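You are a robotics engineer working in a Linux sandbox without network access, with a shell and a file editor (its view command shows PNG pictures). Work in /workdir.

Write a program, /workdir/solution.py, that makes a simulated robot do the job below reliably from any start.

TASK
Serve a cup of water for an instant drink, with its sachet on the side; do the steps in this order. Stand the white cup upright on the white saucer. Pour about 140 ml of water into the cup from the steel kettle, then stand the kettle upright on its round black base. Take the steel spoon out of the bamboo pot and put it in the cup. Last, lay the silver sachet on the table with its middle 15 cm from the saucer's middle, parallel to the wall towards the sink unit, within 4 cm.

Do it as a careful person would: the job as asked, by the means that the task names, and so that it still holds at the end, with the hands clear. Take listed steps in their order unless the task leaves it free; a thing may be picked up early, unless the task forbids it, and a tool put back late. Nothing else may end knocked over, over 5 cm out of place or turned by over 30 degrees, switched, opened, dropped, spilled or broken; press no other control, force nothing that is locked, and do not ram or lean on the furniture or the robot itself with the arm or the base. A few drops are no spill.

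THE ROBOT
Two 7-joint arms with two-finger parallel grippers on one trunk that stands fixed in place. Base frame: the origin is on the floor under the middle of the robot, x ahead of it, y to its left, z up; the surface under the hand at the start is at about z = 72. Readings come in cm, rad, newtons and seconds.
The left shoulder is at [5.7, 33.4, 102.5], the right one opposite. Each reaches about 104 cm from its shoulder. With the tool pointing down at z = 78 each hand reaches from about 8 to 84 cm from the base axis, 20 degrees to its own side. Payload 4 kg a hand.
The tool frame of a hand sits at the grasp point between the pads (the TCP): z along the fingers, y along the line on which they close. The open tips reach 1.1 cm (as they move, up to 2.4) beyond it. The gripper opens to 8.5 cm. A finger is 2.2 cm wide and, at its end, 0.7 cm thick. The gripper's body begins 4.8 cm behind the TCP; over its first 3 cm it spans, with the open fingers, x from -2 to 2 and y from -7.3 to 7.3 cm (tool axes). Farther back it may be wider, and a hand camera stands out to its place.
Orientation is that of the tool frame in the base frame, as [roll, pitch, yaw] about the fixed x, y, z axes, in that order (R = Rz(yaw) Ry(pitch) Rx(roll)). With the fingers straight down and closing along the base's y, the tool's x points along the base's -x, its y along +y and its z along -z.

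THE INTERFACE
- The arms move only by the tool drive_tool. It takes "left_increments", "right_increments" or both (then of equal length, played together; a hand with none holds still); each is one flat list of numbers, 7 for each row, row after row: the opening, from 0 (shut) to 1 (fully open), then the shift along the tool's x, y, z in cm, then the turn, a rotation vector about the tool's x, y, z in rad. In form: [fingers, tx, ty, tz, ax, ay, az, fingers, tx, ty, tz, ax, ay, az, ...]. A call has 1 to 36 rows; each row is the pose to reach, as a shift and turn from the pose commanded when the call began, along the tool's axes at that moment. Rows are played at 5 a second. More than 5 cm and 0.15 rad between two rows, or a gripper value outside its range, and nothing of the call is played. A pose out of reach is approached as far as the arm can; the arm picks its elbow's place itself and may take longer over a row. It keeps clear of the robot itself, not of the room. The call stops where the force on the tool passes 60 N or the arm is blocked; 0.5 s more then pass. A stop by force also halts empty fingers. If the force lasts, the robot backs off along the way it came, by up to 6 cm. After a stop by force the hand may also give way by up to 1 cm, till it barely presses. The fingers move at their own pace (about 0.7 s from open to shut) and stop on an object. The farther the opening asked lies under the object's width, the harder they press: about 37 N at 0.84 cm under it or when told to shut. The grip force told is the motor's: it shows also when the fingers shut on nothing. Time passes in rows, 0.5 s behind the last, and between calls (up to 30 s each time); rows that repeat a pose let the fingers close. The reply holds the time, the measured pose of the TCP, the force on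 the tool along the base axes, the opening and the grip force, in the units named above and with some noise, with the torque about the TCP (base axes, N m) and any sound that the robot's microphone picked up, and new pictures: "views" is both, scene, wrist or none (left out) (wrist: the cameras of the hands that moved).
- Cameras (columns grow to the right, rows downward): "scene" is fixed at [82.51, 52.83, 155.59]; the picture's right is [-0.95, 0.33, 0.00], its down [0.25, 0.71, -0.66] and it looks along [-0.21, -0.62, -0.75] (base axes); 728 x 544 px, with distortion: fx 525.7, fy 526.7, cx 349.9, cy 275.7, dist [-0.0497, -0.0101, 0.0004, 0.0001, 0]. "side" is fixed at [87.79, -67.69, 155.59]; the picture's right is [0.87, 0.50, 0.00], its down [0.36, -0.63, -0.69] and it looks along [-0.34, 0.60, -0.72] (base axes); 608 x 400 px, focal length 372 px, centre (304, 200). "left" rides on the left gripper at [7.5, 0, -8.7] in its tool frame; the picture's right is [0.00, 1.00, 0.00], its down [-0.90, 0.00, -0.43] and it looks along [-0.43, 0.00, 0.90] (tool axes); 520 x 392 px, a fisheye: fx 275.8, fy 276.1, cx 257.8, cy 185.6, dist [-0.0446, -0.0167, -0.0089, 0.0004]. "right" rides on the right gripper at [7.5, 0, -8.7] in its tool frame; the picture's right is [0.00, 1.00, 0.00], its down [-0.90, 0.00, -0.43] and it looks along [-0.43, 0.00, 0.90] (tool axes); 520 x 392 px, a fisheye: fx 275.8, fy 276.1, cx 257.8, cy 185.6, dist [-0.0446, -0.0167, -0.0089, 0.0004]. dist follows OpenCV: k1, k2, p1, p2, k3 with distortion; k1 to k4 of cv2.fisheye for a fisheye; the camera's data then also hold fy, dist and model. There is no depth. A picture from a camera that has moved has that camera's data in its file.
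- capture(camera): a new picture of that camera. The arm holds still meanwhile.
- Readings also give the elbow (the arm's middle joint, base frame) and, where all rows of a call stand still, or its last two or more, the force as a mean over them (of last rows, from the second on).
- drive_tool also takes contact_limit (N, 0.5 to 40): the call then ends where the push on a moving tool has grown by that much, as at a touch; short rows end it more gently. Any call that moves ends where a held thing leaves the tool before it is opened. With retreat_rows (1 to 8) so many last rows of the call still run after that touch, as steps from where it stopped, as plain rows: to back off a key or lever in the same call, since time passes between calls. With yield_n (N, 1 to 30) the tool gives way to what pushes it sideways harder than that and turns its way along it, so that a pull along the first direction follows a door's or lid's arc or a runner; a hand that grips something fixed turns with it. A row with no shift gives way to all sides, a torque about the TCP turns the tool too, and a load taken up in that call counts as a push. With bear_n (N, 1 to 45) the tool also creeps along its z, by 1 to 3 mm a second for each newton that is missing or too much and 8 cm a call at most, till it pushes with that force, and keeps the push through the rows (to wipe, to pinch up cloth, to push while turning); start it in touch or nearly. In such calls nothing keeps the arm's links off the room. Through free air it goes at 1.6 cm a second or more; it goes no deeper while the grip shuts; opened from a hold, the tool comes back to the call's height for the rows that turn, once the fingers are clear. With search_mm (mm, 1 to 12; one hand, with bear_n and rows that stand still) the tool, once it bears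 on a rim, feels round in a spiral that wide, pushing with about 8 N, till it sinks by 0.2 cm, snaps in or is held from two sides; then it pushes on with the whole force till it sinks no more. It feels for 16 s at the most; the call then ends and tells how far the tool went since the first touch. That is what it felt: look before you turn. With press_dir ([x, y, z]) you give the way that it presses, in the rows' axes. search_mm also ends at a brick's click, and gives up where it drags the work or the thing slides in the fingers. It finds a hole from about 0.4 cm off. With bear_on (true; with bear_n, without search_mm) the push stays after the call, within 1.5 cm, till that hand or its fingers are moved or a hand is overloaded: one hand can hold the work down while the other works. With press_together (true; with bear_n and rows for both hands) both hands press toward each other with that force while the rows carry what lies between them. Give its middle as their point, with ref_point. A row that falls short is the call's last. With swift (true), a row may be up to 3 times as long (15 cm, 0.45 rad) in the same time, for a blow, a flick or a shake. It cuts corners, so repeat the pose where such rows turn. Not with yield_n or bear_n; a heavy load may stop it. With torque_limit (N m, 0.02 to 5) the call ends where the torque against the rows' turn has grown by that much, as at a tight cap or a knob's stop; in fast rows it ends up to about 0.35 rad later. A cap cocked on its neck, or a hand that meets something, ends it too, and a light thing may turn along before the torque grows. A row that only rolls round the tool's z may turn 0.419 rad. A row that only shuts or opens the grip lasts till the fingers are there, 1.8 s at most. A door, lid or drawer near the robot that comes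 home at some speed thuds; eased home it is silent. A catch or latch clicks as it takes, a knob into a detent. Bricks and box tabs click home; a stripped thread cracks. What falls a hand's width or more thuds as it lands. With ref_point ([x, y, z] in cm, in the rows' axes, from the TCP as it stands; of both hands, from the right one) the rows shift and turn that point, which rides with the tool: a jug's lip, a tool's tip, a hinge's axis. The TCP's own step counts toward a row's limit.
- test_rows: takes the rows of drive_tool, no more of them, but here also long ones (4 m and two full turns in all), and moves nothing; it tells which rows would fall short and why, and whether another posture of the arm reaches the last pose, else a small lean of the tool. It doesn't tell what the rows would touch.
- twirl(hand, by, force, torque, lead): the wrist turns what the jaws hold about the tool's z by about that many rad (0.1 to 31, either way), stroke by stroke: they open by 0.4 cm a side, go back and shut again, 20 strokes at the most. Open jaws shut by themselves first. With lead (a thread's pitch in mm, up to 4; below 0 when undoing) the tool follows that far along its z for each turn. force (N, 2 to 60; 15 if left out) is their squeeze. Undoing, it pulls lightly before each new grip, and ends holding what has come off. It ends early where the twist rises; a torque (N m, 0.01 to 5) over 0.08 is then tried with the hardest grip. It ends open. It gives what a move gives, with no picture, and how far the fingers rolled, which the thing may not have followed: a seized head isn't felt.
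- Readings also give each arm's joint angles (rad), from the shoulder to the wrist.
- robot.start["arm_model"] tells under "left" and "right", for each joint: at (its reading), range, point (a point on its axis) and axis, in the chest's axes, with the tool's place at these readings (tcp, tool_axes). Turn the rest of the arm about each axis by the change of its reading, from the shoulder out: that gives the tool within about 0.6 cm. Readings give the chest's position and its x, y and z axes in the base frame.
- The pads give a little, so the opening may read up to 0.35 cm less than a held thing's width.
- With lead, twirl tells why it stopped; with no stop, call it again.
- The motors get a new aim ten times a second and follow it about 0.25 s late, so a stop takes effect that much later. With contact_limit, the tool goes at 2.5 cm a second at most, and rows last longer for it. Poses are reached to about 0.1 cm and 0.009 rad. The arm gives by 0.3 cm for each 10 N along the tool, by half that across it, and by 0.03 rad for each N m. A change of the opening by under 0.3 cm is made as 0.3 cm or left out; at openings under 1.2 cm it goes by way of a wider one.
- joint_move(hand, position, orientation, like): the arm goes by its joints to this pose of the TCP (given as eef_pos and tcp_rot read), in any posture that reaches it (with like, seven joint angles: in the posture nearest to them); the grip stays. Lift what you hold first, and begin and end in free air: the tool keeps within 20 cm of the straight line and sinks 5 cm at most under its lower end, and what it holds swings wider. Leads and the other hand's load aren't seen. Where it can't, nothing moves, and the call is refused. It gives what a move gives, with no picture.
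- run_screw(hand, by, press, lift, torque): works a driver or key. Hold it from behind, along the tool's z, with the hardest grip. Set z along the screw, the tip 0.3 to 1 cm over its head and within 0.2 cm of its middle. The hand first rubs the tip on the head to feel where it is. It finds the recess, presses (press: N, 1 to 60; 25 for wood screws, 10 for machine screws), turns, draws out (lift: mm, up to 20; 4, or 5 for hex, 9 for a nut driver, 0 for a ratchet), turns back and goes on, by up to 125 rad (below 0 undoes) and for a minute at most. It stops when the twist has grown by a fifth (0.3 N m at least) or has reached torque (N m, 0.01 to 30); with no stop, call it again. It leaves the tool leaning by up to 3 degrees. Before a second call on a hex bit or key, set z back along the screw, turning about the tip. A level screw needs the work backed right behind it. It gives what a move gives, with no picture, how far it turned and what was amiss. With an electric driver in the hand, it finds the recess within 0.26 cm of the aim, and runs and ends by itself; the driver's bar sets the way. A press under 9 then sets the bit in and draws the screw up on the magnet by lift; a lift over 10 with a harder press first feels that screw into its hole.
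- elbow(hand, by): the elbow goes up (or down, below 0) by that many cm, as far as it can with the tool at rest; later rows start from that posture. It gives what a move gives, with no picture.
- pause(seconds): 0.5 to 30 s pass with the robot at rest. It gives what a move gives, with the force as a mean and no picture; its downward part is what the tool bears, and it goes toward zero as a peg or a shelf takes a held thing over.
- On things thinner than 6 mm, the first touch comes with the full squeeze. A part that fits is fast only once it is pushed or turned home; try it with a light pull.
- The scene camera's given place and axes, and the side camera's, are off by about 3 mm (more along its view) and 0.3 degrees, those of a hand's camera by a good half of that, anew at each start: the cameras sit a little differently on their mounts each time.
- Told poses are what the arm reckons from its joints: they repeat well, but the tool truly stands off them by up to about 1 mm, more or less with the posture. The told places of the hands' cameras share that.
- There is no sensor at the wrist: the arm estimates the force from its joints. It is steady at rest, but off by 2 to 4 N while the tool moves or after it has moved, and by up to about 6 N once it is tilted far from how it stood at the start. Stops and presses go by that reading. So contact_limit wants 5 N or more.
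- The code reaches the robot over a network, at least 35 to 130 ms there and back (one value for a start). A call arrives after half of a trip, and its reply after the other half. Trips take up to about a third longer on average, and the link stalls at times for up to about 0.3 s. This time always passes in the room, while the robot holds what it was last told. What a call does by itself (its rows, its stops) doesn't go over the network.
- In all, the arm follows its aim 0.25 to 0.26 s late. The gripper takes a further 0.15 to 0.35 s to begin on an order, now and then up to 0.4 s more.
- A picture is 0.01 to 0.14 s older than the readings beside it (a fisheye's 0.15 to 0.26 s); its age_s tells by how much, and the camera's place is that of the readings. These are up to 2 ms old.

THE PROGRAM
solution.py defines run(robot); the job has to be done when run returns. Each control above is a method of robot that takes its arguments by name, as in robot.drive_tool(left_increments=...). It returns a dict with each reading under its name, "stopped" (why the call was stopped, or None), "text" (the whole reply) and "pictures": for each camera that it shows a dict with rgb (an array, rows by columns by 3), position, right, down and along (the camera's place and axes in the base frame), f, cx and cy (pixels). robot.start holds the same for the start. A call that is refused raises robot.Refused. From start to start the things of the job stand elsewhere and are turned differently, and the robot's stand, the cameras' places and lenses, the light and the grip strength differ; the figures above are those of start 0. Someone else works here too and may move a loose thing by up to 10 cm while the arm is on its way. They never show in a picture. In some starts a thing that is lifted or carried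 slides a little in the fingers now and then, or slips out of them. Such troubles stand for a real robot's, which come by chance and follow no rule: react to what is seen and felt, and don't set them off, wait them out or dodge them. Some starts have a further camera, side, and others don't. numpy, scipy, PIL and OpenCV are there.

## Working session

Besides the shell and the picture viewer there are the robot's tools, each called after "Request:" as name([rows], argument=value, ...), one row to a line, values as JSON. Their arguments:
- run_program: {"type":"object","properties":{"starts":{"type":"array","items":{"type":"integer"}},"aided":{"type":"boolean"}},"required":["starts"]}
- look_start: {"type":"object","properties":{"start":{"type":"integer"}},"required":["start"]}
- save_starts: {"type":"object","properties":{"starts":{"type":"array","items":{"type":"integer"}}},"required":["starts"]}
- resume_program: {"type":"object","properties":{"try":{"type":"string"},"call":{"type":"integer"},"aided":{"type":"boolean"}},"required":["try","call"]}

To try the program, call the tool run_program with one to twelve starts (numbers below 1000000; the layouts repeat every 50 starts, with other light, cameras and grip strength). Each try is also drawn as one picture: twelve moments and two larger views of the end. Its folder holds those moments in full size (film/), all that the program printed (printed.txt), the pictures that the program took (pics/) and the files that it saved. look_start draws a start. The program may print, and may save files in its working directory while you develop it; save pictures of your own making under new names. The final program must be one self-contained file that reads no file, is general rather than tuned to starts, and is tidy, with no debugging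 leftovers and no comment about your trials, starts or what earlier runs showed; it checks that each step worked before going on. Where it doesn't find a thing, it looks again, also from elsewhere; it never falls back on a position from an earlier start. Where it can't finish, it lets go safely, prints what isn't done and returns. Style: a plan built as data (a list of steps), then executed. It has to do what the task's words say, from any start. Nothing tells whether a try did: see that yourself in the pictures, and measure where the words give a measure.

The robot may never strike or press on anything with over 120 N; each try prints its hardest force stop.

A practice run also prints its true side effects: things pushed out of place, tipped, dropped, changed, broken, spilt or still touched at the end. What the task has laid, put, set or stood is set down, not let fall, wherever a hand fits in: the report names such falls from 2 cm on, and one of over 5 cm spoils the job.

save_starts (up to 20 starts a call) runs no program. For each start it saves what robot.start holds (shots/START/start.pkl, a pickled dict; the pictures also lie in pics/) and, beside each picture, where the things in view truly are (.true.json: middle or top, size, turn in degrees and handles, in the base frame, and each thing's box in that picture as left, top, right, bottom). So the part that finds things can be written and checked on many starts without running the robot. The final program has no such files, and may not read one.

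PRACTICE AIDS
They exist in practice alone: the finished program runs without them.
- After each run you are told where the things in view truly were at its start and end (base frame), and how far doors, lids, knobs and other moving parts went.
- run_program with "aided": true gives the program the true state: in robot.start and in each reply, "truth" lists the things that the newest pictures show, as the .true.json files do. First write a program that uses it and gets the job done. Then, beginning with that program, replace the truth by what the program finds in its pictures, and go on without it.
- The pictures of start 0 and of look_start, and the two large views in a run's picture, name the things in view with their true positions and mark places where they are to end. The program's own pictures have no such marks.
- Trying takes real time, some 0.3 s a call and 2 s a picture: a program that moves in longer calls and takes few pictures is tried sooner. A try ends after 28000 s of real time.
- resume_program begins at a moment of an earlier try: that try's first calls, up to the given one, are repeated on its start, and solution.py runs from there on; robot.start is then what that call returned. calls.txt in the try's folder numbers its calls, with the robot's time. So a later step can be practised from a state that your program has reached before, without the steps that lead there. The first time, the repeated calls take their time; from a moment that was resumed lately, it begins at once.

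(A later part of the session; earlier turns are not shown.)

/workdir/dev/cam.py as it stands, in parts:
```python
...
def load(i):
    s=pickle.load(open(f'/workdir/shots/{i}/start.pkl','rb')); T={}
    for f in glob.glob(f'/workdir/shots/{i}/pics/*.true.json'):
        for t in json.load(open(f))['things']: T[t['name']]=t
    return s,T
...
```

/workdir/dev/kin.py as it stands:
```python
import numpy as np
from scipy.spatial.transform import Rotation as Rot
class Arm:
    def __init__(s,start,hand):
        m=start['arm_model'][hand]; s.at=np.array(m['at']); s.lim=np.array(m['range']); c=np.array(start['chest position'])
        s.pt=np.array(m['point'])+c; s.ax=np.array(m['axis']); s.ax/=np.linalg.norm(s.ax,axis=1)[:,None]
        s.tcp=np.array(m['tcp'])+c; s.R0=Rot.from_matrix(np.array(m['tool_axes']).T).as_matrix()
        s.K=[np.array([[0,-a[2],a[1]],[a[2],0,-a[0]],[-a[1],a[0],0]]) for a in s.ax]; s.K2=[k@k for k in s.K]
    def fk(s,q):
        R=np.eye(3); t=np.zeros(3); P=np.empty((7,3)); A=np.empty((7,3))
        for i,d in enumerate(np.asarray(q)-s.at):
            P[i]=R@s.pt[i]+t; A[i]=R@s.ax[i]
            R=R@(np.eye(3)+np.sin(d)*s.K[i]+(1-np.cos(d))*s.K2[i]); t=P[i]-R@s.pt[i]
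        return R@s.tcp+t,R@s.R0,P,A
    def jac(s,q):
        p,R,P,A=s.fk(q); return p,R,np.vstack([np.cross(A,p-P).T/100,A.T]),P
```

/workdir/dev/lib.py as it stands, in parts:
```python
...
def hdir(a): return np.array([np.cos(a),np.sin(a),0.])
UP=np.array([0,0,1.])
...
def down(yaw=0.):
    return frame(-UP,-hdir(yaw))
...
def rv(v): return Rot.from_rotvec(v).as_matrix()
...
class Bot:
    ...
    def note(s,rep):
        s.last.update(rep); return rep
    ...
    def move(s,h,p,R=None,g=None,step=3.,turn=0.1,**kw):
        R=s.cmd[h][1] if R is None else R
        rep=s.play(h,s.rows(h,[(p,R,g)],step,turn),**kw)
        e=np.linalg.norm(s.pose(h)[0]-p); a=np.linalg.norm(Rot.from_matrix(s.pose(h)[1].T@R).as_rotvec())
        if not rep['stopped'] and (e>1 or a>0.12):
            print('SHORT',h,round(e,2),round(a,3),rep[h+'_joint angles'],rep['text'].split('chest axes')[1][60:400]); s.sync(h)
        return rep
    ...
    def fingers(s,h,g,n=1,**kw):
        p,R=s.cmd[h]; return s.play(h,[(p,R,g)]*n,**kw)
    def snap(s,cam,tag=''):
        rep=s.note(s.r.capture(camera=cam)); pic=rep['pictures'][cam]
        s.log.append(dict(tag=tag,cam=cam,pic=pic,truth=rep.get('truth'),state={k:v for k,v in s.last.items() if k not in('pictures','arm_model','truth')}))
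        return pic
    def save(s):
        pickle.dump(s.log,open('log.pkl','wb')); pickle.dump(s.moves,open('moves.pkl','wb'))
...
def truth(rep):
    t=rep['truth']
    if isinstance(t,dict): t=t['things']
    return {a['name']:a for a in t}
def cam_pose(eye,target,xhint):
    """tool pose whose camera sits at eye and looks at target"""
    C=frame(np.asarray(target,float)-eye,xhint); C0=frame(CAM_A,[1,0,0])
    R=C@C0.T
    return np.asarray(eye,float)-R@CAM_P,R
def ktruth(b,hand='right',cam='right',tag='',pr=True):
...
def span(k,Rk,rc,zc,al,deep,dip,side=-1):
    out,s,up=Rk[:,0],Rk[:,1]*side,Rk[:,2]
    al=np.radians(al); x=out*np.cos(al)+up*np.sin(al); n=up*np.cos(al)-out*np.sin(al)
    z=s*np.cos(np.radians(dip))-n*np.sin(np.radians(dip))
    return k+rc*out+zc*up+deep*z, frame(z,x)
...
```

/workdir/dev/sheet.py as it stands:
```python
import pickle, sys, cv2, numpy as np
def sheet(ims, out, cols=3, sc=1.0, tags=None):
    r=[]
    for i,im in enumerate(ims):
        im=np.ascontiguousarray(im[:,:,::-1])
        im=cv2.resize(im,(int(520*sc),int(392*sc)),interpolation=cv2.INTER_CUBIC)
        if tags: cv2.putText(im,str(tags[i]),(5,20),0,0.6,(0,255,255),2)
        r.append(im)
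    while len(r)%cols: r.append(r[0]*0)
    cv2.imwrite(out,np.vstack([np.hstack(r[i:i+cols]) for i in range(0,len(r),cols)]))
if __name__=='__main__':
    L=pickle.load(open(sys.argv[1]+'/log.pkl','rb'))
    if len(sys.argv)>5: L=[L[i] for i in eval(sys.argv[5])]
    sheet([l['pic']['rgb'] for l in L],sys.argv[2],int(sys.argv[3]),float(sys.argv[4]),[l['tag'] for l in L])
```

```bash
cd /workdir; cat runs/011_start20/printed.txt | cut -c1-200; cat runs/013_start20/printed.txt | cut -c1-200; python3 - <<'E'
import pickle
s=pickle.load(open('shots/0/start.pkl','rb'))
print(s.keys()); print(s['arm_model']['right']); print(s['text'][:1500])
E
```

```text
STOP left stopped in row 5 (left hand): the force on the tool changed by as much
{'name': 'cup', 'centre': [47.1, 13.0, 75.5], 'size': [12.1, 9.4, 6.0], 'yaw': -84.0, 'tilt': 0, 'foot_top_z': [72.5, 78.5], 'handles': [[47.7, 7.4, 76.7]]}
SHORT left 6.35 0.422
SHORT left 15.72 1.337
  grip  t35 roll 0.0 tilt -0.1 yaw -93 foot 72.0| tcp [10.4  0.  16.2] | open 3.12 gf 13 Fz 1.4
  lift  t38 roll 1.3 tilt 14.3 yaw -95 foot 71.7| tcp [ 9.9 -0.1 22.6] | open 3.36 gf 21 Fz -7.9
STOP right stopped in row 10 (right hand): the held thing left the tool; the comm
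  -7    t43 roll 14.6 tilt 30.9 yaw -95 foot 70.3| tcp [11.4  0.4 25.8] | open 0.00 gf 16 Fz 5.1
  15    t49 roll 0.0 tilt 0.1 yaw -67 foot 72.0| tcp [-27.6 -10.1  39.5] | open 0.00 gf 17 Fz 2.2
SHORT right 28.47 0.248
  30    t52 roll -0.0 tilt 0.1 yaw -67 foot 72.0| tcp [-30.7 -10.7  39.7] | open 0.00 gf 16 Fz 2.2
SHORT right 34.55 0.422
  40    t55 roll -0.0 tilt 0.1 yaw -67 foot 72.0| tcp [-30.7 -10.7  39.7] | open 0.00 gf 17 Fz 2.2
SHORT right 35.9 0.492
  44    t58 roll -0.0 tilt 0.1 yaw -67 foot 72.0| tcp [-30.7 -10.7  39.7] | open 0.00 gf 16 Fz 2.3
SHORT right 37.2 0.562
  48    t61 roll -0.0 tilt 0.1 yaw -67 foot 72.0| tcp [-30.8 -10.7  39.7] | open 0.00 gf 16 Fz 2.0
SHORT right 38.82 0.632
  52    t64 roll -0.0 tilt 0.1 yaw -67 foot 72.0| tcp [-30.8 -10.7  39.7] | open 0.00 gf 16 Fz 2.0
SHORT right 40.38 0.702
  56    t66 roll -0.0 tilt 0.1 yaw -67 foot 72.0| tcp [-30.8 -10.7  39.7] | open 0.00 gf 16 Fz 1.9
SHORT right 42.02 0.771
  60    t69 roll -0.0 tilt 0.1 yaw -67 foot 72.0| tcp [-30.8 -10.7  39.7] | open 0.00 gf 17 Fz 2.0
SHORT right 43.73 0.841
  64    t72 roll -0.0 tilt 0.1 yaw -67 foot 72.0| tcp [-30.8 -10.7  39.7] | open 0.00 gf 17 Fz 2.0
SHORT right 44.09 0.88
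  68    t76 roll -0.0 tilt 0.1 yaw -67 foot 72.0| tcp [-31.8 -10.9  38.7] | open 0.00 gf 16 Fz 0.2
SHORT right 45.95 0.95
  72    t78 roll -0.0 tilt 0.1 yaw -67 foot 72.0| tcp [-31.8 -10.9  38.7] | open 0.00 gf 17 Fz 0.1
SHORT right 47.83 1.02
  76    t81 roll -0.0 tilt 0.1 yaw -67 foot 72.0| tcp [-31.8 -10.9  38.7] | open 0.00 gf 17 Fz 0.2
SHORT right 49.75 1.089
  80    t84 roll -0.0 tilt 0.1 yaw -67 foot 72.0| tcp [-31.8 -10.9  38.7] | open 0.00 gf 17 Fz 0.2
SHORT right 51.23 1.159
  84    t87 roll -0.0 tilt 0.1 yaw -67 foot 72.0| tcp [-31.8 -10.9  38.7] | open 0.00 gf 16 Fz 0.2
SHORT right 52.15 1.229
  88    t90 roll -0.0 tilt 0.1 yaw -67 foot 72.0| tcp [-31.8 -10.9  38.7] | open 0.00 gf 17 Fz 0.2
SHORT right 52.99 1.299
  92    t93 roll -0.0 tilt 0.1 yaw -67 foot 72.0| tcp [-31.8 -10.9  38.7] | open 0.00 gf 17 Fz 0.2
SHORT right 53.68 1.369
  96    t96 roll -0.0 tilt 0.1 yaw -67 foot 72.0| tcp [-31.8 -10.9  38.6] | open 0.00 gf 16 Fz 0.1
SHORT right 54.39 1.439
  100   t100 roll -0.0 tilt 0.1 yaw -67 foot 72.0| tcp [-31.8 -10.9  38.6] | open 0.00 gf 16 Fz 0.0
SHORT right 55.05 1.508
  104   t103 roll -0.0 tilt 0.1 yaw -67 foot 72.0| tcp [-31.8 -10.9  38.6] | open 0.00 gf 17 Fz 0.0
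SHORT right 55.63 1.578
  108   t107 roll -0.0 tilt 0.1 yaw -67 foot 72.0| tcp [-31.8 -10.9  38.6] | open 0.00 gf 16 Fz 0.1
SHORT right 56.14 1.648
  112   t111 roll -0.0 tilt 0.1 yaw -67 foot 72.0| tcp [-31.8 -10.9  38.6] | open 0.00 gf 16 Fz 0.0
SHORT right 54.39 1.439
  100   t114 roll -0.0 tilt 0.1 yaw -67 foot 72.0| tcp [-31.8 -10.9  38.6] | open 0.00 gf 16 Fz 0.0
SHORT right 49.67 1.089
  80    t117 roll -0.0 tilt 0.1 yaw -67 foot 72.0| tcp [-31.8 -10.9  38.6] | open 0.00 gf 17 Fz 0.1
SHORT right 40.68 0.74
  60    t120 roll -0.0 tilt 0.1 yaw -67 foot 72.0| tcp [-31.8 -10.9  38.6] | open 0.00 gf 17 Fz 0.0
SHORT right 33.57 0.391
  40    t123 roll -0.0 tilt 0.1 yaw -67 foot 72.0| tcp [-31.8 -10.9  38.6] | open 0.00 gf 16 Fz 0.0
SHORT right 28.91 0.042
  20    t126 roll -0.0 tilt 0.1 yaw -67 foot 72.0| tcp [-31.8 -10.9  38.6] | open 0.00 gf 16 Fz 0.1
SHORT right 23.2 0.429
  -7    t129 roll -0.0 tilt 0.1 yaw -67 foot 72.0| tcp [-31.8 -10.9  38.6] | open 0.00 gf 17 Fz 0.1
===  12.63 8.95 18 6.75
  in    t19 roll -0.2 tilt -0.1 yaw -93 foot 72.0| tcp [13.1  0.4  9.2] | open 7.80 gf 0 Fz 2.3
  grip  t23 roll -0.2 tilt -0.1 yaw -93 foot 72.0| tcp [12.7  0.4  8.9] | open 6.84 gf 0 Fz 2.2
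  lift  t26 roll -7.2 tilt 7.2 yaw -107 foot 75.6| tcp [12.3  0.4  8.6] | open 7.32 gf 20 Fz -12.6
  wait  t38 roll -7.4 tilt 6.1 yaw -109 foot 76.1| tcp [12.3  0.4  8.6] | open 7.20 gf 18 Fz -13.6
STOP right stopped in row 14 (right hand): the held thing left the tool; the comm
===  12.28 7.85 18.5 5.5
  in    t52 roll 0.0 tilt -0.2 yaw -106 foot 72.0| tcp [12.8  0.5  8.1] | open 6.56 gf 0 Fz 0.1
  grip  t55 roll 0.2 tilt -0.4 yaw -107 foot 71.9| tcp [12.3  0.4  7.5] | open 5.36 gf 18 Fz 3.8
STOP right stopped in row 2 (right hand): the held thing left the tool; the comma
  lift  t57 roll -0.9 tilt 1.4 yaw -124 foot 72.6| tcp [12.3  0.6  8.1] | open 6.12 gf 23 Fz -14.9
  wait  t69 roll -0.2 tilt 0.6 yaw -121 foot 78.3| tcp [12.3  0.6  8.1] | open 6.08 gf 21 Fz -13.9
===  13.15 11.5 27.6 7.4
  in    t82 roll -0.1 tilt -0.1 yaw -120 foot 72.0| tcp [13.5  0.5 11.7] | open 8.44 gf 0 Fz 0.2
STOP right stopped in row 1 (right hand): the held thing left the tool; the comma
  grip  t87 roll -0.1 tilt -0.0 yaw -120 foot 72.0| tcp [13.1  0.4 11.5] | open 8.40 gf 1 Fz 0.5
  lift  t90 roll 3.0 tilt -0.1 yaw -120 foot 78.3| tcp [13.2  0.2 11.5] | open 7.92 gf 20 Fz -13.2
  wait  t102 roll 3.2 tilt -0.1 yaw -120 foot 78.5| tcp [13.2  0.2 11.5] | open 7.84 gf 20 Fz -13.3
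===  12.1 8.65 7.7 8.5
  in    t116 roll 0.1 tilt -0.0 yaw -121 foot 72.0| tcp [12.5  0.4  8.9] | open 8.40 gf 0 Fz 1.7
  grip  t119 roll 0.1 tilt -0.0 yaw -121 foot 72.0| tcp [12.2  0.5  8.5] | open 8.52 gf 2 Fz -2.8
  lift  t121 roll -1.5 tilt 2.5 yaw -131 foot 77.6| tcp [12.   0.4  8.5] | open 8.52 gf 3 Fz -15.2
  wait  t132 roll -1.7 tilt 2.2 yaw -132 foot 77.5| tcp [12.1  0.5  8.5] | open 8.52 gf 4 Fz -14.0
dict_keys(['stopped', 'text', 'clock', 'left_eef_pos', 'left_tcp_rot', 'left_force', 'left_moment', 'left_opening', 'left_gripper_force', 'left_joint angles', 'left_elbow', 'right_eef_pos', 'right_tcp_rot', 'right_force', 'right_moment', 'right_opening', 'right_gripper_force', 'right_joint angles', 'right_elbow', 'chest position', 'chest axes', 'pictures', 'arm_model'])
{'at': [0.0377, 0.36896, -0.65799, 1.43606, 0.22497, 1.41249, 2.44346], 'range': [[-3.05433, 3.05433], [-2.19911, 2.19911], [-3.05433, 3.05433], [0.03491, 2.53073], [-3.05433, 3.05433], [-2.04204, 2.04204], [-3.05433, 3.05433]], 'point': [[6.0, -33.0, -12.84], [6.02, -33.54, 0.0], [13.63, -33.89, 19.62], [20.82, -33.11, 39.39], [36.2, -19.39, 36.24], [44.2, -12.65, 34.57], [44.19, -12.63, 17.83]], 'axis': [[0.0, 0.0, 1.0], [-0.0377, 0.9993, 0.0], [-0.3604, -0.0136, -0.9327], [-0.5999, 0.7691, 0.2205], [-0.7563, -0.635, 0.1575], [-0.643, 0.7659, 0.0002], [0.0001, -0.0002, 1.0]], 'slides': [False, False, False, False, False, False, False], 'tcp': [44.19, -12.63, 3.62], 'tool_axes': [[-1.0, -0.0003, 0.0001], [-0.0003, 1.0, 0.0002], [-0.0001, 0.0002, -1.0]]}
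clock: 0.0
left_eef_pos: [46.15, 28.58, 110.88]
left_tcp_rot: [-3.141, -0.002, 3.14]
left_force: [0.0, 0.0, 0.0]
left_moment: [0.0, 0.0, 0.0]
left_opening: 8.51
left_gripper_force: 0.0
left_joint angles: [-0.592, 0.368, -1.033, 1.386, 0.314, 1.562, 2.728]
left_elbow: [17.71, 41.9, 141.9]
right_eef_pos: [44.19, -12.64, 106.11]
right_tcp_rot: [-3.141, 0.0, -3.141]
right_force: [0.0, 0.0, 0.0]
right_moment: [0.0, 0.0, 0.0]
right_opening: 8.51
right_gripper_force: 0.1
right_joint angles: [0.038, 0.368, -0.658, 1.436, 0.225, 1.412, 2.443]
right_elbow: [20.8, -33.1, 141.91]
chest position: [-0.01, -0.02, 102.48]
chest axes: [[1.0, -0.0002, 0.0], [0.0002, 1.0, 0.0], [0.0, 0.0, 1.0]]
```

```bash
cd /workdir; cat > dev/t3.py <<'E'
import sys; sys.path.insert(0,'dev')
import pickle, numpy as np
from kin import Arm
from scipy.spatial.transform import Rotation as Rot
np.set_printoptions(precision=2,suppress=True,linewidth=200)
s=pickle.load(open('shots/19/start.pkl','rb')); M=pickle.load(open('runs/014_start19/moves.pkl','rb'))
A={h:Arm(s,h) for h in('left','right')}
def track(a,q,rows):
    q=np.array(q)
    for p,R,g in rows:
        for it in range(4):
            p0,R0,J,P=a.jac(q); e=np.r_[(p-p0)/100,Rot.from_matrix(R@R0.T).as_rotvec()]
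            q=np.clip(q+J.T@np.linalg.solve(J@J.T+1e-4*np.eye(6),e),a.lim[:,0],a.lim[:,1])
    return q
for h,q0,rows,q1,st in M:
    if st: continue
    q=track(A[h],q0,rows); e1=A[h].fk(q1)[2][3]; e=A[h].fk(q)[2][3]
    print(h[0],len(rows),np.array(q1),q-q1,'elb',e1,e-e1)
E
python3 dev/t3.py
```

```text
l 13 [-0.63  1.04 -1.16  1.28  0.93  1.39  2.67] [-0. -0. -0.  0.  0. -0. -0.] elb [ 34.49  54.99 124.27] [-0.05  0.05  0.02]
l 5 [-0.62  1.17 -1.07  1.37  1.04  1.22  2.6 ] [-0. -0. -0.  0.  0. -0. -0.] elb [ 36.67  56.2  119.55] [-0.03 -0.01  0.08]
l 1 [-0.63  1.17 -1.08  1.36  1.03  1.22  2.61] [ 0.   -0.    0.01  0.01  0.01 -0.   -0.01] elb [ 36.55  56.35 119.56] [ 0.09 -0.17  0.08]
l 3 [-0.63  1.08 -1.11  1.32  0.96  1.31  2.65] [-0.    0.01 -0.01  0.    0.01  0.   -0.  ] elb [ 35.27  55.44 122.73] [ 0.01  0.15 -0.19]
r 12 [-0.67  0.94 -0.93  0.75  0.09  2.05  3.06] [-0.04  0.15  0.01 -0.19 -0.02 -0.01 -0.01] elb [ 31.92 -54.34 127.87] [ 1.71 -3.33 -5.38]
l 7 [-0.32  1.03 -1.11  1.47  0.94  1.24  2.23] [-0.   -0.    0.01  0.   -0.   -0.01  0.  ] elb [ 39.61  45.03 124.76] [-0.09 -0.01  0.15]
l 2 [-0.3   1.08 -1.06  1.5   0.99  1.17  2.2 ] [-0.01  0.   -0.01  0.    0.01  0.   -0.  ] elb [ 40.83  44.86 122.9 ] [-0.03  0.22 -0.08]
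l 1 [-0.31  1.09 -1.05  1.51  1.    1.15  2.2 ] [-0.  0. -0.  0. -0. -0.  0.] elb [ 41.04  45.   122.45] [-0.02  0.06 -0.  ]
l 3 [-0.33  0.96 -1.13  1.43  0.88  1.3   2.28] [-0.    0.01 -0.01 -0.    0.01  0.01 -0.  ] elb [ 38.17  44.82 126.9 ] [ 0.12  0.19 -0.25]
l 16 [-0.58  0.69 -0.91  1.27  0.54  1.42  1.35] [ 0.    0.01  0.01 -0.01 -0.01  0.01  0.01] elb [ 27.57  48.   135.34] [ 0.25  0.09 -0.21]
l 13 [-0.94  1.53 -1.21  1.37  0.1   1.09  1.8 ] [ 0.01 -0.    0.01 -0.01 -0.01  0.01  0.  ] elb [ 29.98  67.51 104.61] [ 0.22 -0.16  0.12]
r 10 [-0.98  1.9  -1.53  0.68  0.33  2.02  3.06] [-0.   -0.03  0.12  0.01 -0.1  -0.02 -0.  ] elb [ 27.23 -66.94  89.39] [ 0.29 -0.31  1.35]
r 9 [-1.07  1.94 -1.49  1.07  0.33  1.71  2.98] [-0.    0.01 -0.01 -0.    0.01  0.   -0.  ] elb [ 24.13 -68.15  88.  ] [-0.08  0.08 -0.29]
r 7 [-1.03  2.1  -1.84  1.04  0.6   1.81  3.05] [-0.01 -0.03  0.07  0.   -0.05 -0.02  0.01] elb [ 23.78 -65.08  81.76] [ 0.04 -0.64  1.07]
r 1 [-1.03  2.1  -1.84  1.04  0.6   1.81  3.05] [ 0.    0.   -0.01  0.    0.    0.    0.01] elb [ 23.78 -65.08  81.76] [ 0.01  0.11 -0.15]
r 7 [-0.99  2.01 -1.81  1.02  0.51  1.78  2.83] [-0.    0.01 -0.02  0.01  0.01 -0.    0.01] elb [ 26.03 -65.67  84.99] [-0.2   0.03 -0.28]
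r 9 [-1.01  1.9  -1.86  1.13  0.41  1.72  2.66] [-0.    0.   -0.01  0.    0.   -0.    0.03] elb [ 26.21 -67.52  89.29] [-0.07 -0.02 -0.06]
r 29 [-0.45  1.96 -1.73  1.71  0.5   1.    2.47] [ 0.    0.   -0.02  0.01  0.01 -0.    0.02] elb [ 40.74 -51.07  86.97] [-0.06  0.03 -0.17]
r 5 [-0.47  1.84 -1.71  1.77  0.38  0.93  2.22] [ 0.    0.   -0.02  0.    0.01  0.    0.02] elb [ 41.76 -52.5   91.77] [ 0.05  0.19 -0.17]
r 4 [-0.4   1.85 -1.64  1.6   0.33  1.01  2.15] [-0.   -0.   -0.01  0.01  0.01 -0.01  0.02] elb [ 42.91 -49.94  91.33] [-0.02 -0.04  0.01]
r 3 [-0.39  1.8  -1.63  1.58  0.27  1.    2.04] [-0.    0.   -0.01  0.    0.01 -0.    0.02] elb [ 43.62 -49.6   93.41] [-0.04 -0.03 -0.13]
r 1 [-0.38  1.79 -1.62  1.56  0.25  1.01  2.  ] [ 0.   -0.   -0.01  0.    0.01 -0.    0.01] elb [ 43.75 -49.56  93.91] [0.03 0.03 0.08]
r 1 [-0.37  1.77 -1.61  1.54  0.23  1.02  1.96] [-0.    0.01 -0.01  0.    0.   -0.    0.02] elb [ 44.16 -49.1   94.86] [-0.07 -0.05 -0.24]
r 1 [-0.36  1.76 -1.61  1.52  0.21  1.03  1.93] [-0.   -0.   -0.01  0.    0.   -0.    0.01] elb [ 44.32 -48.76  94.98] [ 0.01 -0.08  0.19]
r 1 [-0.35  1.75 -1.6   1.5   0.19  1.03  1.88] [-0.   -0.   -0.01  0.01  0.01 -0.    0.01] elb [ 44.65 -48.25  95.64] [-0.03 -0.13  0.11]
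r 1 [-0.34  1.75 -1.6   1.48  0.18  1.05  1.84] [-0.   -0.01  0.    0.01 -0.01 -0.01  0.02] elb [ 44.83 -47.87  95.81] [ 0.04 -0.09  0.42]
r 1 [-0.32  1.74 -1.59  1.45  0.17  1.06  1.8 ] [-0.   -0.01 -0.01  0.    0.   -0.    0.01] elb [ 45.11 -47.26  96.14] [-0.   -0.1   0.23]
r 1 [-0.32  1.72 -1.58  1.42  0.14  1.08  1.76] [ 0.   -0.   -0.01  0.    0.   -0.    0.01] elb [ 45.25 -47.17  96.81] [0.02 0.02 0.07]
r 1 [-0.31  1.71 -1.57  1.43  0.13  1.06  1.72] [-0.    0.   -0.01  0.    0.   -0.    0.01] elb [ 45.41 -46.95  97.48] [-0.04 -0.09 -0.08]
r 1 [-0.31  1.7  -1.56  1.45  0.11  1.04  1.68] [-0.    0.   -0.01  0.    0.   -0.    0.01] elb [ 45.46 -46.96  97.85] [-0.01 -0.02 -0.04]
r 1 [-0.32  1.68 -1.54  1.47  0.09  1.03  1.63] [-0.   -0.   -0.01  0.    0.   -0.    0.01] elb [ 45.38 -47.32  98.36] [-0.02 -0.08  0.05]
r 1 [-0.31  1.67 -1.53  1.45  0.07  1.05  1.59] [-0.    0.   -0.01  0.01  0.   -0.01  0.01] elb [ 45.53 -47.06  98.94] [-0.06 -0.16 -0.  ]
r 4 [-0.39  1.73 -1.57  1.6   0.16  0.98  1.76] [-0.   -0.   -0.01  0.    0.    0.    0.01] elb [ 44.05 -50.05  96.6 ] [-0.   -0.01  0.01]
r 5 [-0.39  1.79 -1.62  1.58  0.25  1.    1.96] [ 0.   -0.   -0.01  0.    0.01  0.    0.01] elb [ 43.67 -49.75  93.91] [0.03 0.03 0.07]
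r 5 [-0.41  1.87 -1.65  1.6   0.35  1.01  2.17] [ 0.    0.   -0.01  0.    0.01 -0.    0.02] elb [ 42.61 -50.26  90.84] [-0.02  0.07 -0.16]
r 6 [-0.47  1.93 -1.72  1.74  0.46  0.98  2.38] [ 0.01  0.   -0.02 -0.    0.01  0.01  0.02] elb [ 40.83 -52.08  88.47] [ 0.12  0.23 -0.01]
```

```bash
cd /workdir
cat > dev/e11.py <<'E'
def kframe(h,tilt): return rv(UP*h)@rv([0,-tilt,0])
PI=np.array([12.72,13.16])
GA=[7.7,20,30,45,60,75,90]; GG=[8.5,7.2,6.0,4.6,3.66,2.95,2.5]
def hold(al):
    g=np.interp(al,GA,GG); a=np.radians(al)
    c=PI-1.1*np.array([np.cos(a),np.sin(a)])-g/2*np.array([-np.sin(a),np.cos(a)])
    return c[0],c[1],g
def run(robot):
    b=Bot(robot); b.quiet=True
    T=truth(robot.start)
    a=np.radians(T['cup']['yaw']); c=np.array(T['cup']['centre'])-1.35*hdir(a); c[2]=72
    S=np.array(T['saucer']['centre']); S[2]=72
    R=down(0); off=np.array([0,4.4,0])
    b.move('left',c+off+[0,0,16],R,g=0.4)
    b.move('left',c+off+[0,0,6.2],step=2,contact_limit=10)
    b.fingers('left',0); print('grip',b.last['left_gripper_force'])
    b.move('left',c+off+[0,0,12],step=2)
    k,Rk=ktruth(b,pr=False)
    rc,zc,al,g=HOLD
    p,R=span(k,Rk,rc,zc,al+15,-14,45); b.move('right',p+[0,0,18],R,g=1)
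    b.move('left',S+off+[0,0,12])
    b.move('left',S+off+[0,0,8],step=2)
    rep=b.move('left',S+off+[0,0,6],step=0.3,contact_limit=6)
    b.fingers('left',0.4); b.move('left',S+off+[0,0,16]); b.snap('left','cup'); t=truth(b.last)
    a=np.radians(t['cup']['yaw']); c=np.array(t['cup']['centre'])-1.35*hdir(a); c[2]=72
    b.move('left',S+[0,22,28],down(1.5),g=1)
    p,R=cam_pose(c+[0,15,22],c+[0,0,7],UP); b.move('left',p,R); b.snap('left','empty')
    p,R=span(k,Rk,rc+0.4,zc+0.5,al+15,-8,0)
    b.move('right',p,R)
    b.move('right',*span(k,Rk,rc+0.4,zc+0.5,al+15,0.5,0),step=1,contact_limit=6)
    p,R=span(k,Rk,rc,zc,al,0.5,0)
    b.move('right',p,R,turn=0.04); b.fingers('right',g/8.5); ktruth(b,tag='grip')
    h=np.arctan2(Rk[1,0],Rk[0,0]); toe=k-8*hdir(h); K1=kframe(h,0.2)
    p,R=span(toe+8*K1[:,0],K1,rc,zc,al,0.5,0); b.move('right',p,R,turn=0.03)
    b.move('right',p+[0,0,9],step=1); k,Rk=ktruth(b,tag='lift')
    h=np.radians(215)
    def pose(deg,al):
        K=kframe(h,np.radians(deg)); sp=c+(1.5 if deg>35 else 5)*hdir(h)+UP*max(10.5,19.8*K[2,2]+(3 if deg>35 else 9))
        rc,zc,g=hold(al); p,R=span(sp-K@[-8.3,0,19.8],K,rc,zc,al,0.5,0)
        return p,R,(g/8.5 if al<89 else 0)
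    def go(deg,al,wait=0):
        p,R,g=pose(deg,al); b.move('right',p,R,g,step=1.5,turn=0.06)
        if wait: b.note(robot.pause(seconds=wait))
        ktruth(b,cam='left',tag='%d/%d'%(deg,al))
    go(15,7.7); go(48,7.7)
    for al in [14,20,27,35,45,55,65,77,90]: go(48,al)
    for d in range(56,80,2): go(d,90,1.5)
    go(60,90); go(50,90)
    for al in [77,65,55,45,35,27,20,14,7.7]: go(48,al)
    go(20,7.7)
    print(b.last['right_joint angles'])
    b.save()
HOLD=(12.1,8.65,7.7,8.5)
E
cat dev/lib.py dev/e11.py > solution.py
```

```text
(no output)
```

Request:
run_program(starts=[19], aided=true)

```text
start 19: the program ran to its end; ended at 124 s after 107 calls; force stops 0; side effects: spilled 215 ml or g; kettle is still touched; something was spilt; picture: runs/015_start19/film.png
truly, at the start (base frame, cm): cup middle [63.2, 36.0, 75.0], turned -9.0 degrees; saucer middle [57.6, 16.9, 72.9], turned -90.0 degrees; electric kettle middle [57.7, -35.1, 82.9], turned -169.0 degrees; kettle base top [91.1, -29.9, 73.6], turned -138.0 degrees; spoon middle [73.7, 16.1, 79.9], turned 142.0 degrees; drink sachet middle [96.4, -10.6, 72.5], turned -142.0 degrees; pale worktable top top [72.7, -14.0, 72.0], turned -90.0 degrees; kettle switch middle [50.7, -36.5, 93.7], turned to 0.0 degrees (shut 0.0, open 14.0); kettle lid middle [61.1, -34.4, 92.6], turned to -0.0 degrees (shut 0.0, open 78.0)
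truly, at the end (base frame, cm): cup middle [58.9, 17.2, 75.5], turned -11.0 degrees; saucer middle [57.6, 16.9, 72.9], turned -90.0 degrees; electric kettle middle [42.8, 5.3, 95.5], turned -150.0 degrees; kettle base top [91.1, -29.9, 73.6], turned -138.0 degrees; spoon middle [73.7, 16.1, 79.9], turned 142.0 degrees; drink sachet middle [96.4, -10.6, 72.5], turned -142.0 degrees; pale worktable top top [72.7, -14.0, 72.0], turned -90.0 degrees; kettle switch middle [39.0, 3.2, 107.8], turned to -0.0 degrees (shut 0.0, open 14.0); kettle lid middle [47.8, 8.2, 104.1], turned to -0.0 degrees (shut 0.0, open 78.0); bamboo pot middle [75.0, 15.0, 77.0], turned -90.0 degrees
truly, parts that move: kettle switch turns from 0 (shut) to 14 (open) degrees: 0 at the start, 0 to 0 on the way, -0 at the end; kettle lid turns from 0 (shut) to 78 (open) degrees: -0 at the start, -0 to -0 on the way, -0 at the end; kitchen scale tare button slides from 0 (shut) to 2 (open) mm: -0 at the start, -0 to -0 on the way, -0 at the end
 59.8 yaw -146 foot 75.8| tcp [13.4  0.6  9.8] | open 2.37 gf 42 Fz -6.8
  56/90 t70 roll -3.6 tilt 66.4 yaw -147 foot 76.6| tcp [13.5  0.7  9.8] | open 2.37 gf 41 Fz -7.5
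  58/90 t74 roll -4.0 tilt 68.6 yaw -147 foot 76.7| tcp [13.4  0.7  9.8] | open 2.37 gf 42 Fz -8.2
  60/90 t76 roll -3.3 tilt 70.6 yaw -147 foot 76.9| tcp [13.4  0.7  9.8] | open 2.37 gf 41 Fz -6.8
  62/90 t79 roll -4.1 tilt 72.6 yaw -147 foot 77.1| tcp [13.4  0.7  9.7] | open 2.37 gf 41 Fz -6.9
  64/90 t83 roll -4.2 tilt 74.0 yaw -147 foot 77.0| tcp [13.4  0.7  9.8] | open 2.31 gf 41 Fz -5.3
  66/90 t86 roll -3.6 tilt 75.7 yaw -147 foot 77.2| tcp [13.4  0.7  9.7] | open 2.31 gf 41 Fz -3.3
  68/90 t89 roll -3.5 tilt 77.7 yaw -147 foot 77.4| tcp [13.4  0.7  9.8] | open 2.31 gf 41 Fz -5.3
  70/90 t92 roll -5.8 tilt 79.5 yaw -145 foot 78.1| tcp [13.4  0.7  9.8] | open 2.31 gf 40 Fz -4.6
  72/90 t95 roll -4.0 tilt 81.9 yaw -147 foot 78.8| tcp [13.4  0.7  9.8] | open 2.31 gf 40 Fz -4.3
  74/90 t98 roll -7.9 tilt 83.4 yaw -142 foot 79.5| tcp [13.4  0.7  9.8] | open 2.31 gf 40 Fz -4.4
  76/90 t101 roll -6.1 tilt 85.0 yaw -143 foot 80.2| tcp [13.4  0.7  9.8] | open 2.31 gf 40 Fz -5.0
  78/90 t104 roll -12.4 tilt 86.4 yaw -137 foot 80.8| tcp [13.4  0.7  9.7] | open 2.31 gf 40 Fz -3.6
  60/90 t106 roll -5.8 tilt 68.7 yaw -143 foot 76.7| tcp [13.4  0.6  9.8] | open 2.31 gf 40 Fz -3.5
  50/90 t107 roll -5.3 tilt 59.3 yaw -143 foot 76.2| tcp [13.5  0.6  9.8] | open 2.31 gf 40 Fz -1.6
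  48/77 t109 roll -0.2 tilt 56.7 yaw -148 foot 75.2| tcp [13.6  0.4 10.8] | open 2.89 gf 11 Fz -3.6
  48/65 t112 roll 2.6 tilt 68.6 yaw -149 foot 75.2| tcp [13.4  0.2 10.3] | open 4.39 gf 2 Fz -4.0
  48/55 t113 roll -0.5 tilt 50.5 yaw -145 foot 75.4| tcp [13.5  0.1 10.7] | open 3.80 gf 10 Fz -3.4
  48/45 t115 roll -1.2 tilt 48.6 yaw -144 foot 75.3| tcp [13.5  0.1 10.5] | open 4.56 gf 6 Fz 2.3
  48/35 t116 roll 0.8 tilt 49.3 yaw -147 foot 75.2| tcp [13.3 -0.1 10.1] | open 5.64 gf 5 Fz -2.6
  48/27 t118 roll 1.0 tilt 47.8 yaw -147 foot 75.1| tcp [13.  -0.4  9.8] | open 6.44 gf 4 Fz -2.8
  48/20 t119 roll 0.4 tilt 47.5 yaw -147 foot 75.1| tcp [12.8 -0.6  9.6] | open 7.32 gf 3 Fz -3.0
  48/14 t120 roll 1.1 tilt 44.9 yaw -148 foot 75.2| tcp [12.6 -0.8  9.5] | open 7.92 gf 1 Fz -4.1
  48/7  t122 roll 0.8 tilt 41.2 yaw -147 foot 75.5| tcp [12.5 -1.2  9.5] | open 8.52 gf 0 Fz -1.2
  20/7  t124 roll 0.2 tilt 14.0 yaw -150 foot 82.1| tcp [12.5 -1.1  9.5] | open 8.52 gf 1 Fz -1.3
[-0.469, 1.911, -1.737, 1.738, 0.454, 0.988, 2.407]
```

```bash
cd /workdir; head -16 runs/015_start19/printed.txt | cut -c1-150; python3 - <<'E'
import pickle,sys; sys.path.insert(0,'dev')
from sheet import sheet
L=pickle.load(open('runs/015_start19/log.pkl','rb'))
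L=[l for l in L if l['cam']=='left' and l['tag'].endswith('/90')][:12]
sheet([l['pic']['rgb'][60:330,80:440] for l in L],'pics/a.png',4,0.75,[l['tag'] for l in L])
t=L[5]['truth']; t=t['things'] if isinstance(t,dict) else t
print([a for a in t if a['name']in('cup','electric kettle')])
E
```

```text
grip 41.7
SHORT right 6.45 0.168 [-0.667, 0.934, -0.927, 0.75, 0.087, 2.047, 3.063] , 1.0]]
  grip  t37 roll 0.1 tilt -0.1 yaw -169 foot 72.0| tcp [12.2 -0.4  8.6] | open 8.52 gf 1 Fz 5.1
  lift  t42 roll 0.0 tilt 11.7 yaw -171 foot 80.5| tcp [12.2 -0.5  8.8] | open 8.52 gf 0 Fz -9.1
  15/7  t48 roll -0.9 tilt 15.5 yaw -142 foot 80.4| tcp [12.2 -0.4  8.8] | open 8.55 gf 1 Fz -7.5
  48/7  t50 roll -0.5 tilt 47.5 yaw -144 foot 74.6| tcp [12.2 -0.6  8.8] | open 8.52 gf 1 Fz -7.6
  48/14 t52 roll 0.5 tilt 50.6 yaw -146 foot 74.5| tcp [12.4 -0.3  8.9] | open 7.84 gf 5 Fz -6.6
(alarm)   48/20 t55 roll 0.8 tilt 51.6 yaw -146 foot 75.0| tcp [12.6 -0.   9. ] | open 7.16 gf 4 Fz -6.7
  48/27 t56 roll 1.3 tilt 52.9 yaw -147 foot 75.1| tcp [12.8  0.1  9.1] | open 6.32 gf 6 Fz -8.5
(alarm)   48/35 t58 roll 2.0 tilt 53.8 yaw -148 foot 75.2| tcp [13.   0.3  9.3] | open 5.56 gf 10 Fz -9.3
  48/45 t60 roll 0.0 tilt 55.1 yaw -149 foot 75.4| tcp [13.2  0.5  9.5] | open 4.80 gf 20 Fz -8.2
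  48/55 t62 roll -0.5 tilt 56.6 yaw -150 foot 75.3| tcp [13.3  0.6  9.8] | open 4.16 gf 16 Fz -8.7
  48/65 t63 roll 0.7 tilt 62.9 yaw -151 foot 75.4| tcp [13.3  0.6  9.7] | open 3.87 gf 22 Fz -7.1
  48/77 t65 roll 2.6 tilt 67.6 yaw -153 foot 75.7| tcp [13.3  0.7  9.5] | open 3.41 gf 24 Fz -6.7
  48/90 t66 roll -4.7 tilt 59.8 yaw -146 foot 75.8| tcp [13.4  0.6  9.8] | open 2.37 gf 42 Fz -6.8
  56/90 t70 roll -3.6 tilt 66.4 yaw -147 foot 76.6| tcp [13.5  0.7  9.8] | open 2.37 gf 41 Fz -7.5
[{'name': 'cup', 'centre': [58.9, 17.2, 75.5], 'size': [12.1, 9.4, 6.0], 'yaw': -11.0, 'tilt': 0, 'foot_top_z': [72.5, 78.5], 'handles': [[64.5, 16.2, 76.7]]}, {'name': 'electric kettle', 'centre': [45.1, 10.0, 91.4], 'size': [23.5, 16.6, 21.7], 'yaw': -147.0, 'tilt': 74, 'foot_top_z': [77.0, 105.8], 'handles': [[44.1, 9.2, 101.9]]}]
```

View /workdir/pics/a.png

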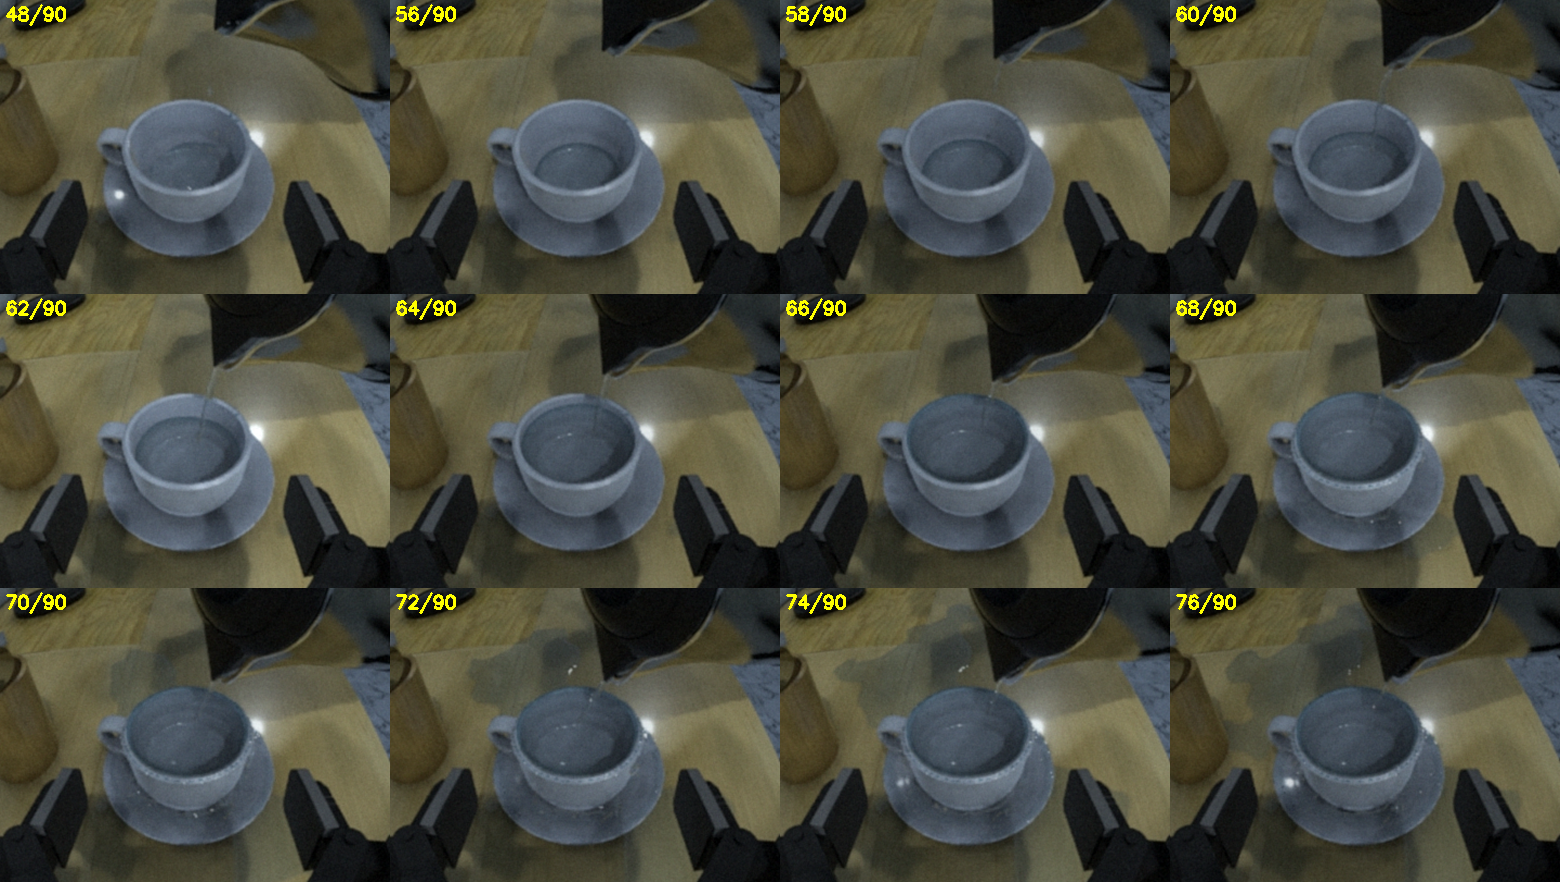

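```bash
cd /workdir
python3 - <<'E'
import sys; sys.path.insert(0,'dev')
from cam import *
import matplotlib
E
python3 - <<'E'
import sys; sys.path.insert(0,'/workdir/dev')
from cam import *
ims=[]
for i in range(50):
    s,T=load(i)
    im=np.full((300,220,3),255,np.uint8)
    def P(p): return (int(10+p[0]*1.8),int(130-p[1]*1.8))
    t=T['pale worktable top']; t=t.get('top',t.get('centre'))
    cv2.rectangle(im,P((t[0]-36.75,t[1]+72.5)),P((t[0]+36.75,t[1]-72.5)),(200,220,230),-1)
    for y in(33,-33): cv2.circle(im,P((6,y)),8,(0,0,0),1)
    def get(n):
        if n not in T: return None
        a=T[n]; return np.array(a.get('centre',a.get('top'))),np.radians(a['yaw'])
    for n,r,col,off,hl in(('electric kettle',8.3,(90,90,90),3.45,15),('cup',4.7,(255,0,0),1.35,7.4),('saucer',7.2,(255,150,0),0,0),('kettle base',9,(0,0,0),0,0)):
        g=get(n)
        if g is None: continue
        c,a=g; d=np.array([np.cos(a),np.sin(a),0]); c=c-off*d; cv2.circle(im,P(c),int(r*1.8),col,-1)
        if hl: cv2.line(im,P(c),P(c+hl*d),col,3)
        if n=='saucer': cv2.drawMarker(im,P(c+[0,-15,0]),(0,0,255),0,8)
    g=get('drink sachet')
    if g: cv2.fillPoly(im,[np.int32(cv2.boxPoints((P(g[0]),(12,12),-np.degrees(g[1]))))],(0,0,255))
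    cv2.circle(im,P((t[0]+2.3,t[1]+29)),7,(0,130,200),-1); cv2.circle(im,P((t[0]+15.3,t[1]-38)),8,(0,160,0),-1)
    cv2.putText(im,str(i),(2,14),0,0.5,(0,0,0),1); ims.append(im[10:270])
    cv2.putText(ims[-1],str(i),(2,14),0,0.5,(0,0,0),1)
out=np.vstack([np.hstack(ims[i:i+10]) for i in range(0,50,10)])
cv2.imwrite('/workdir/pics/layouts.png',cv2.resize(out,None,fx=0.85,fy=0.85,interpolation=cv2.INTER_AREA))
E
```

```text
Traceback (most recent call last):
  File "<stdin>", line 3, in <module>
ModuleNotFoundError: No module named 'matplotlib'
```

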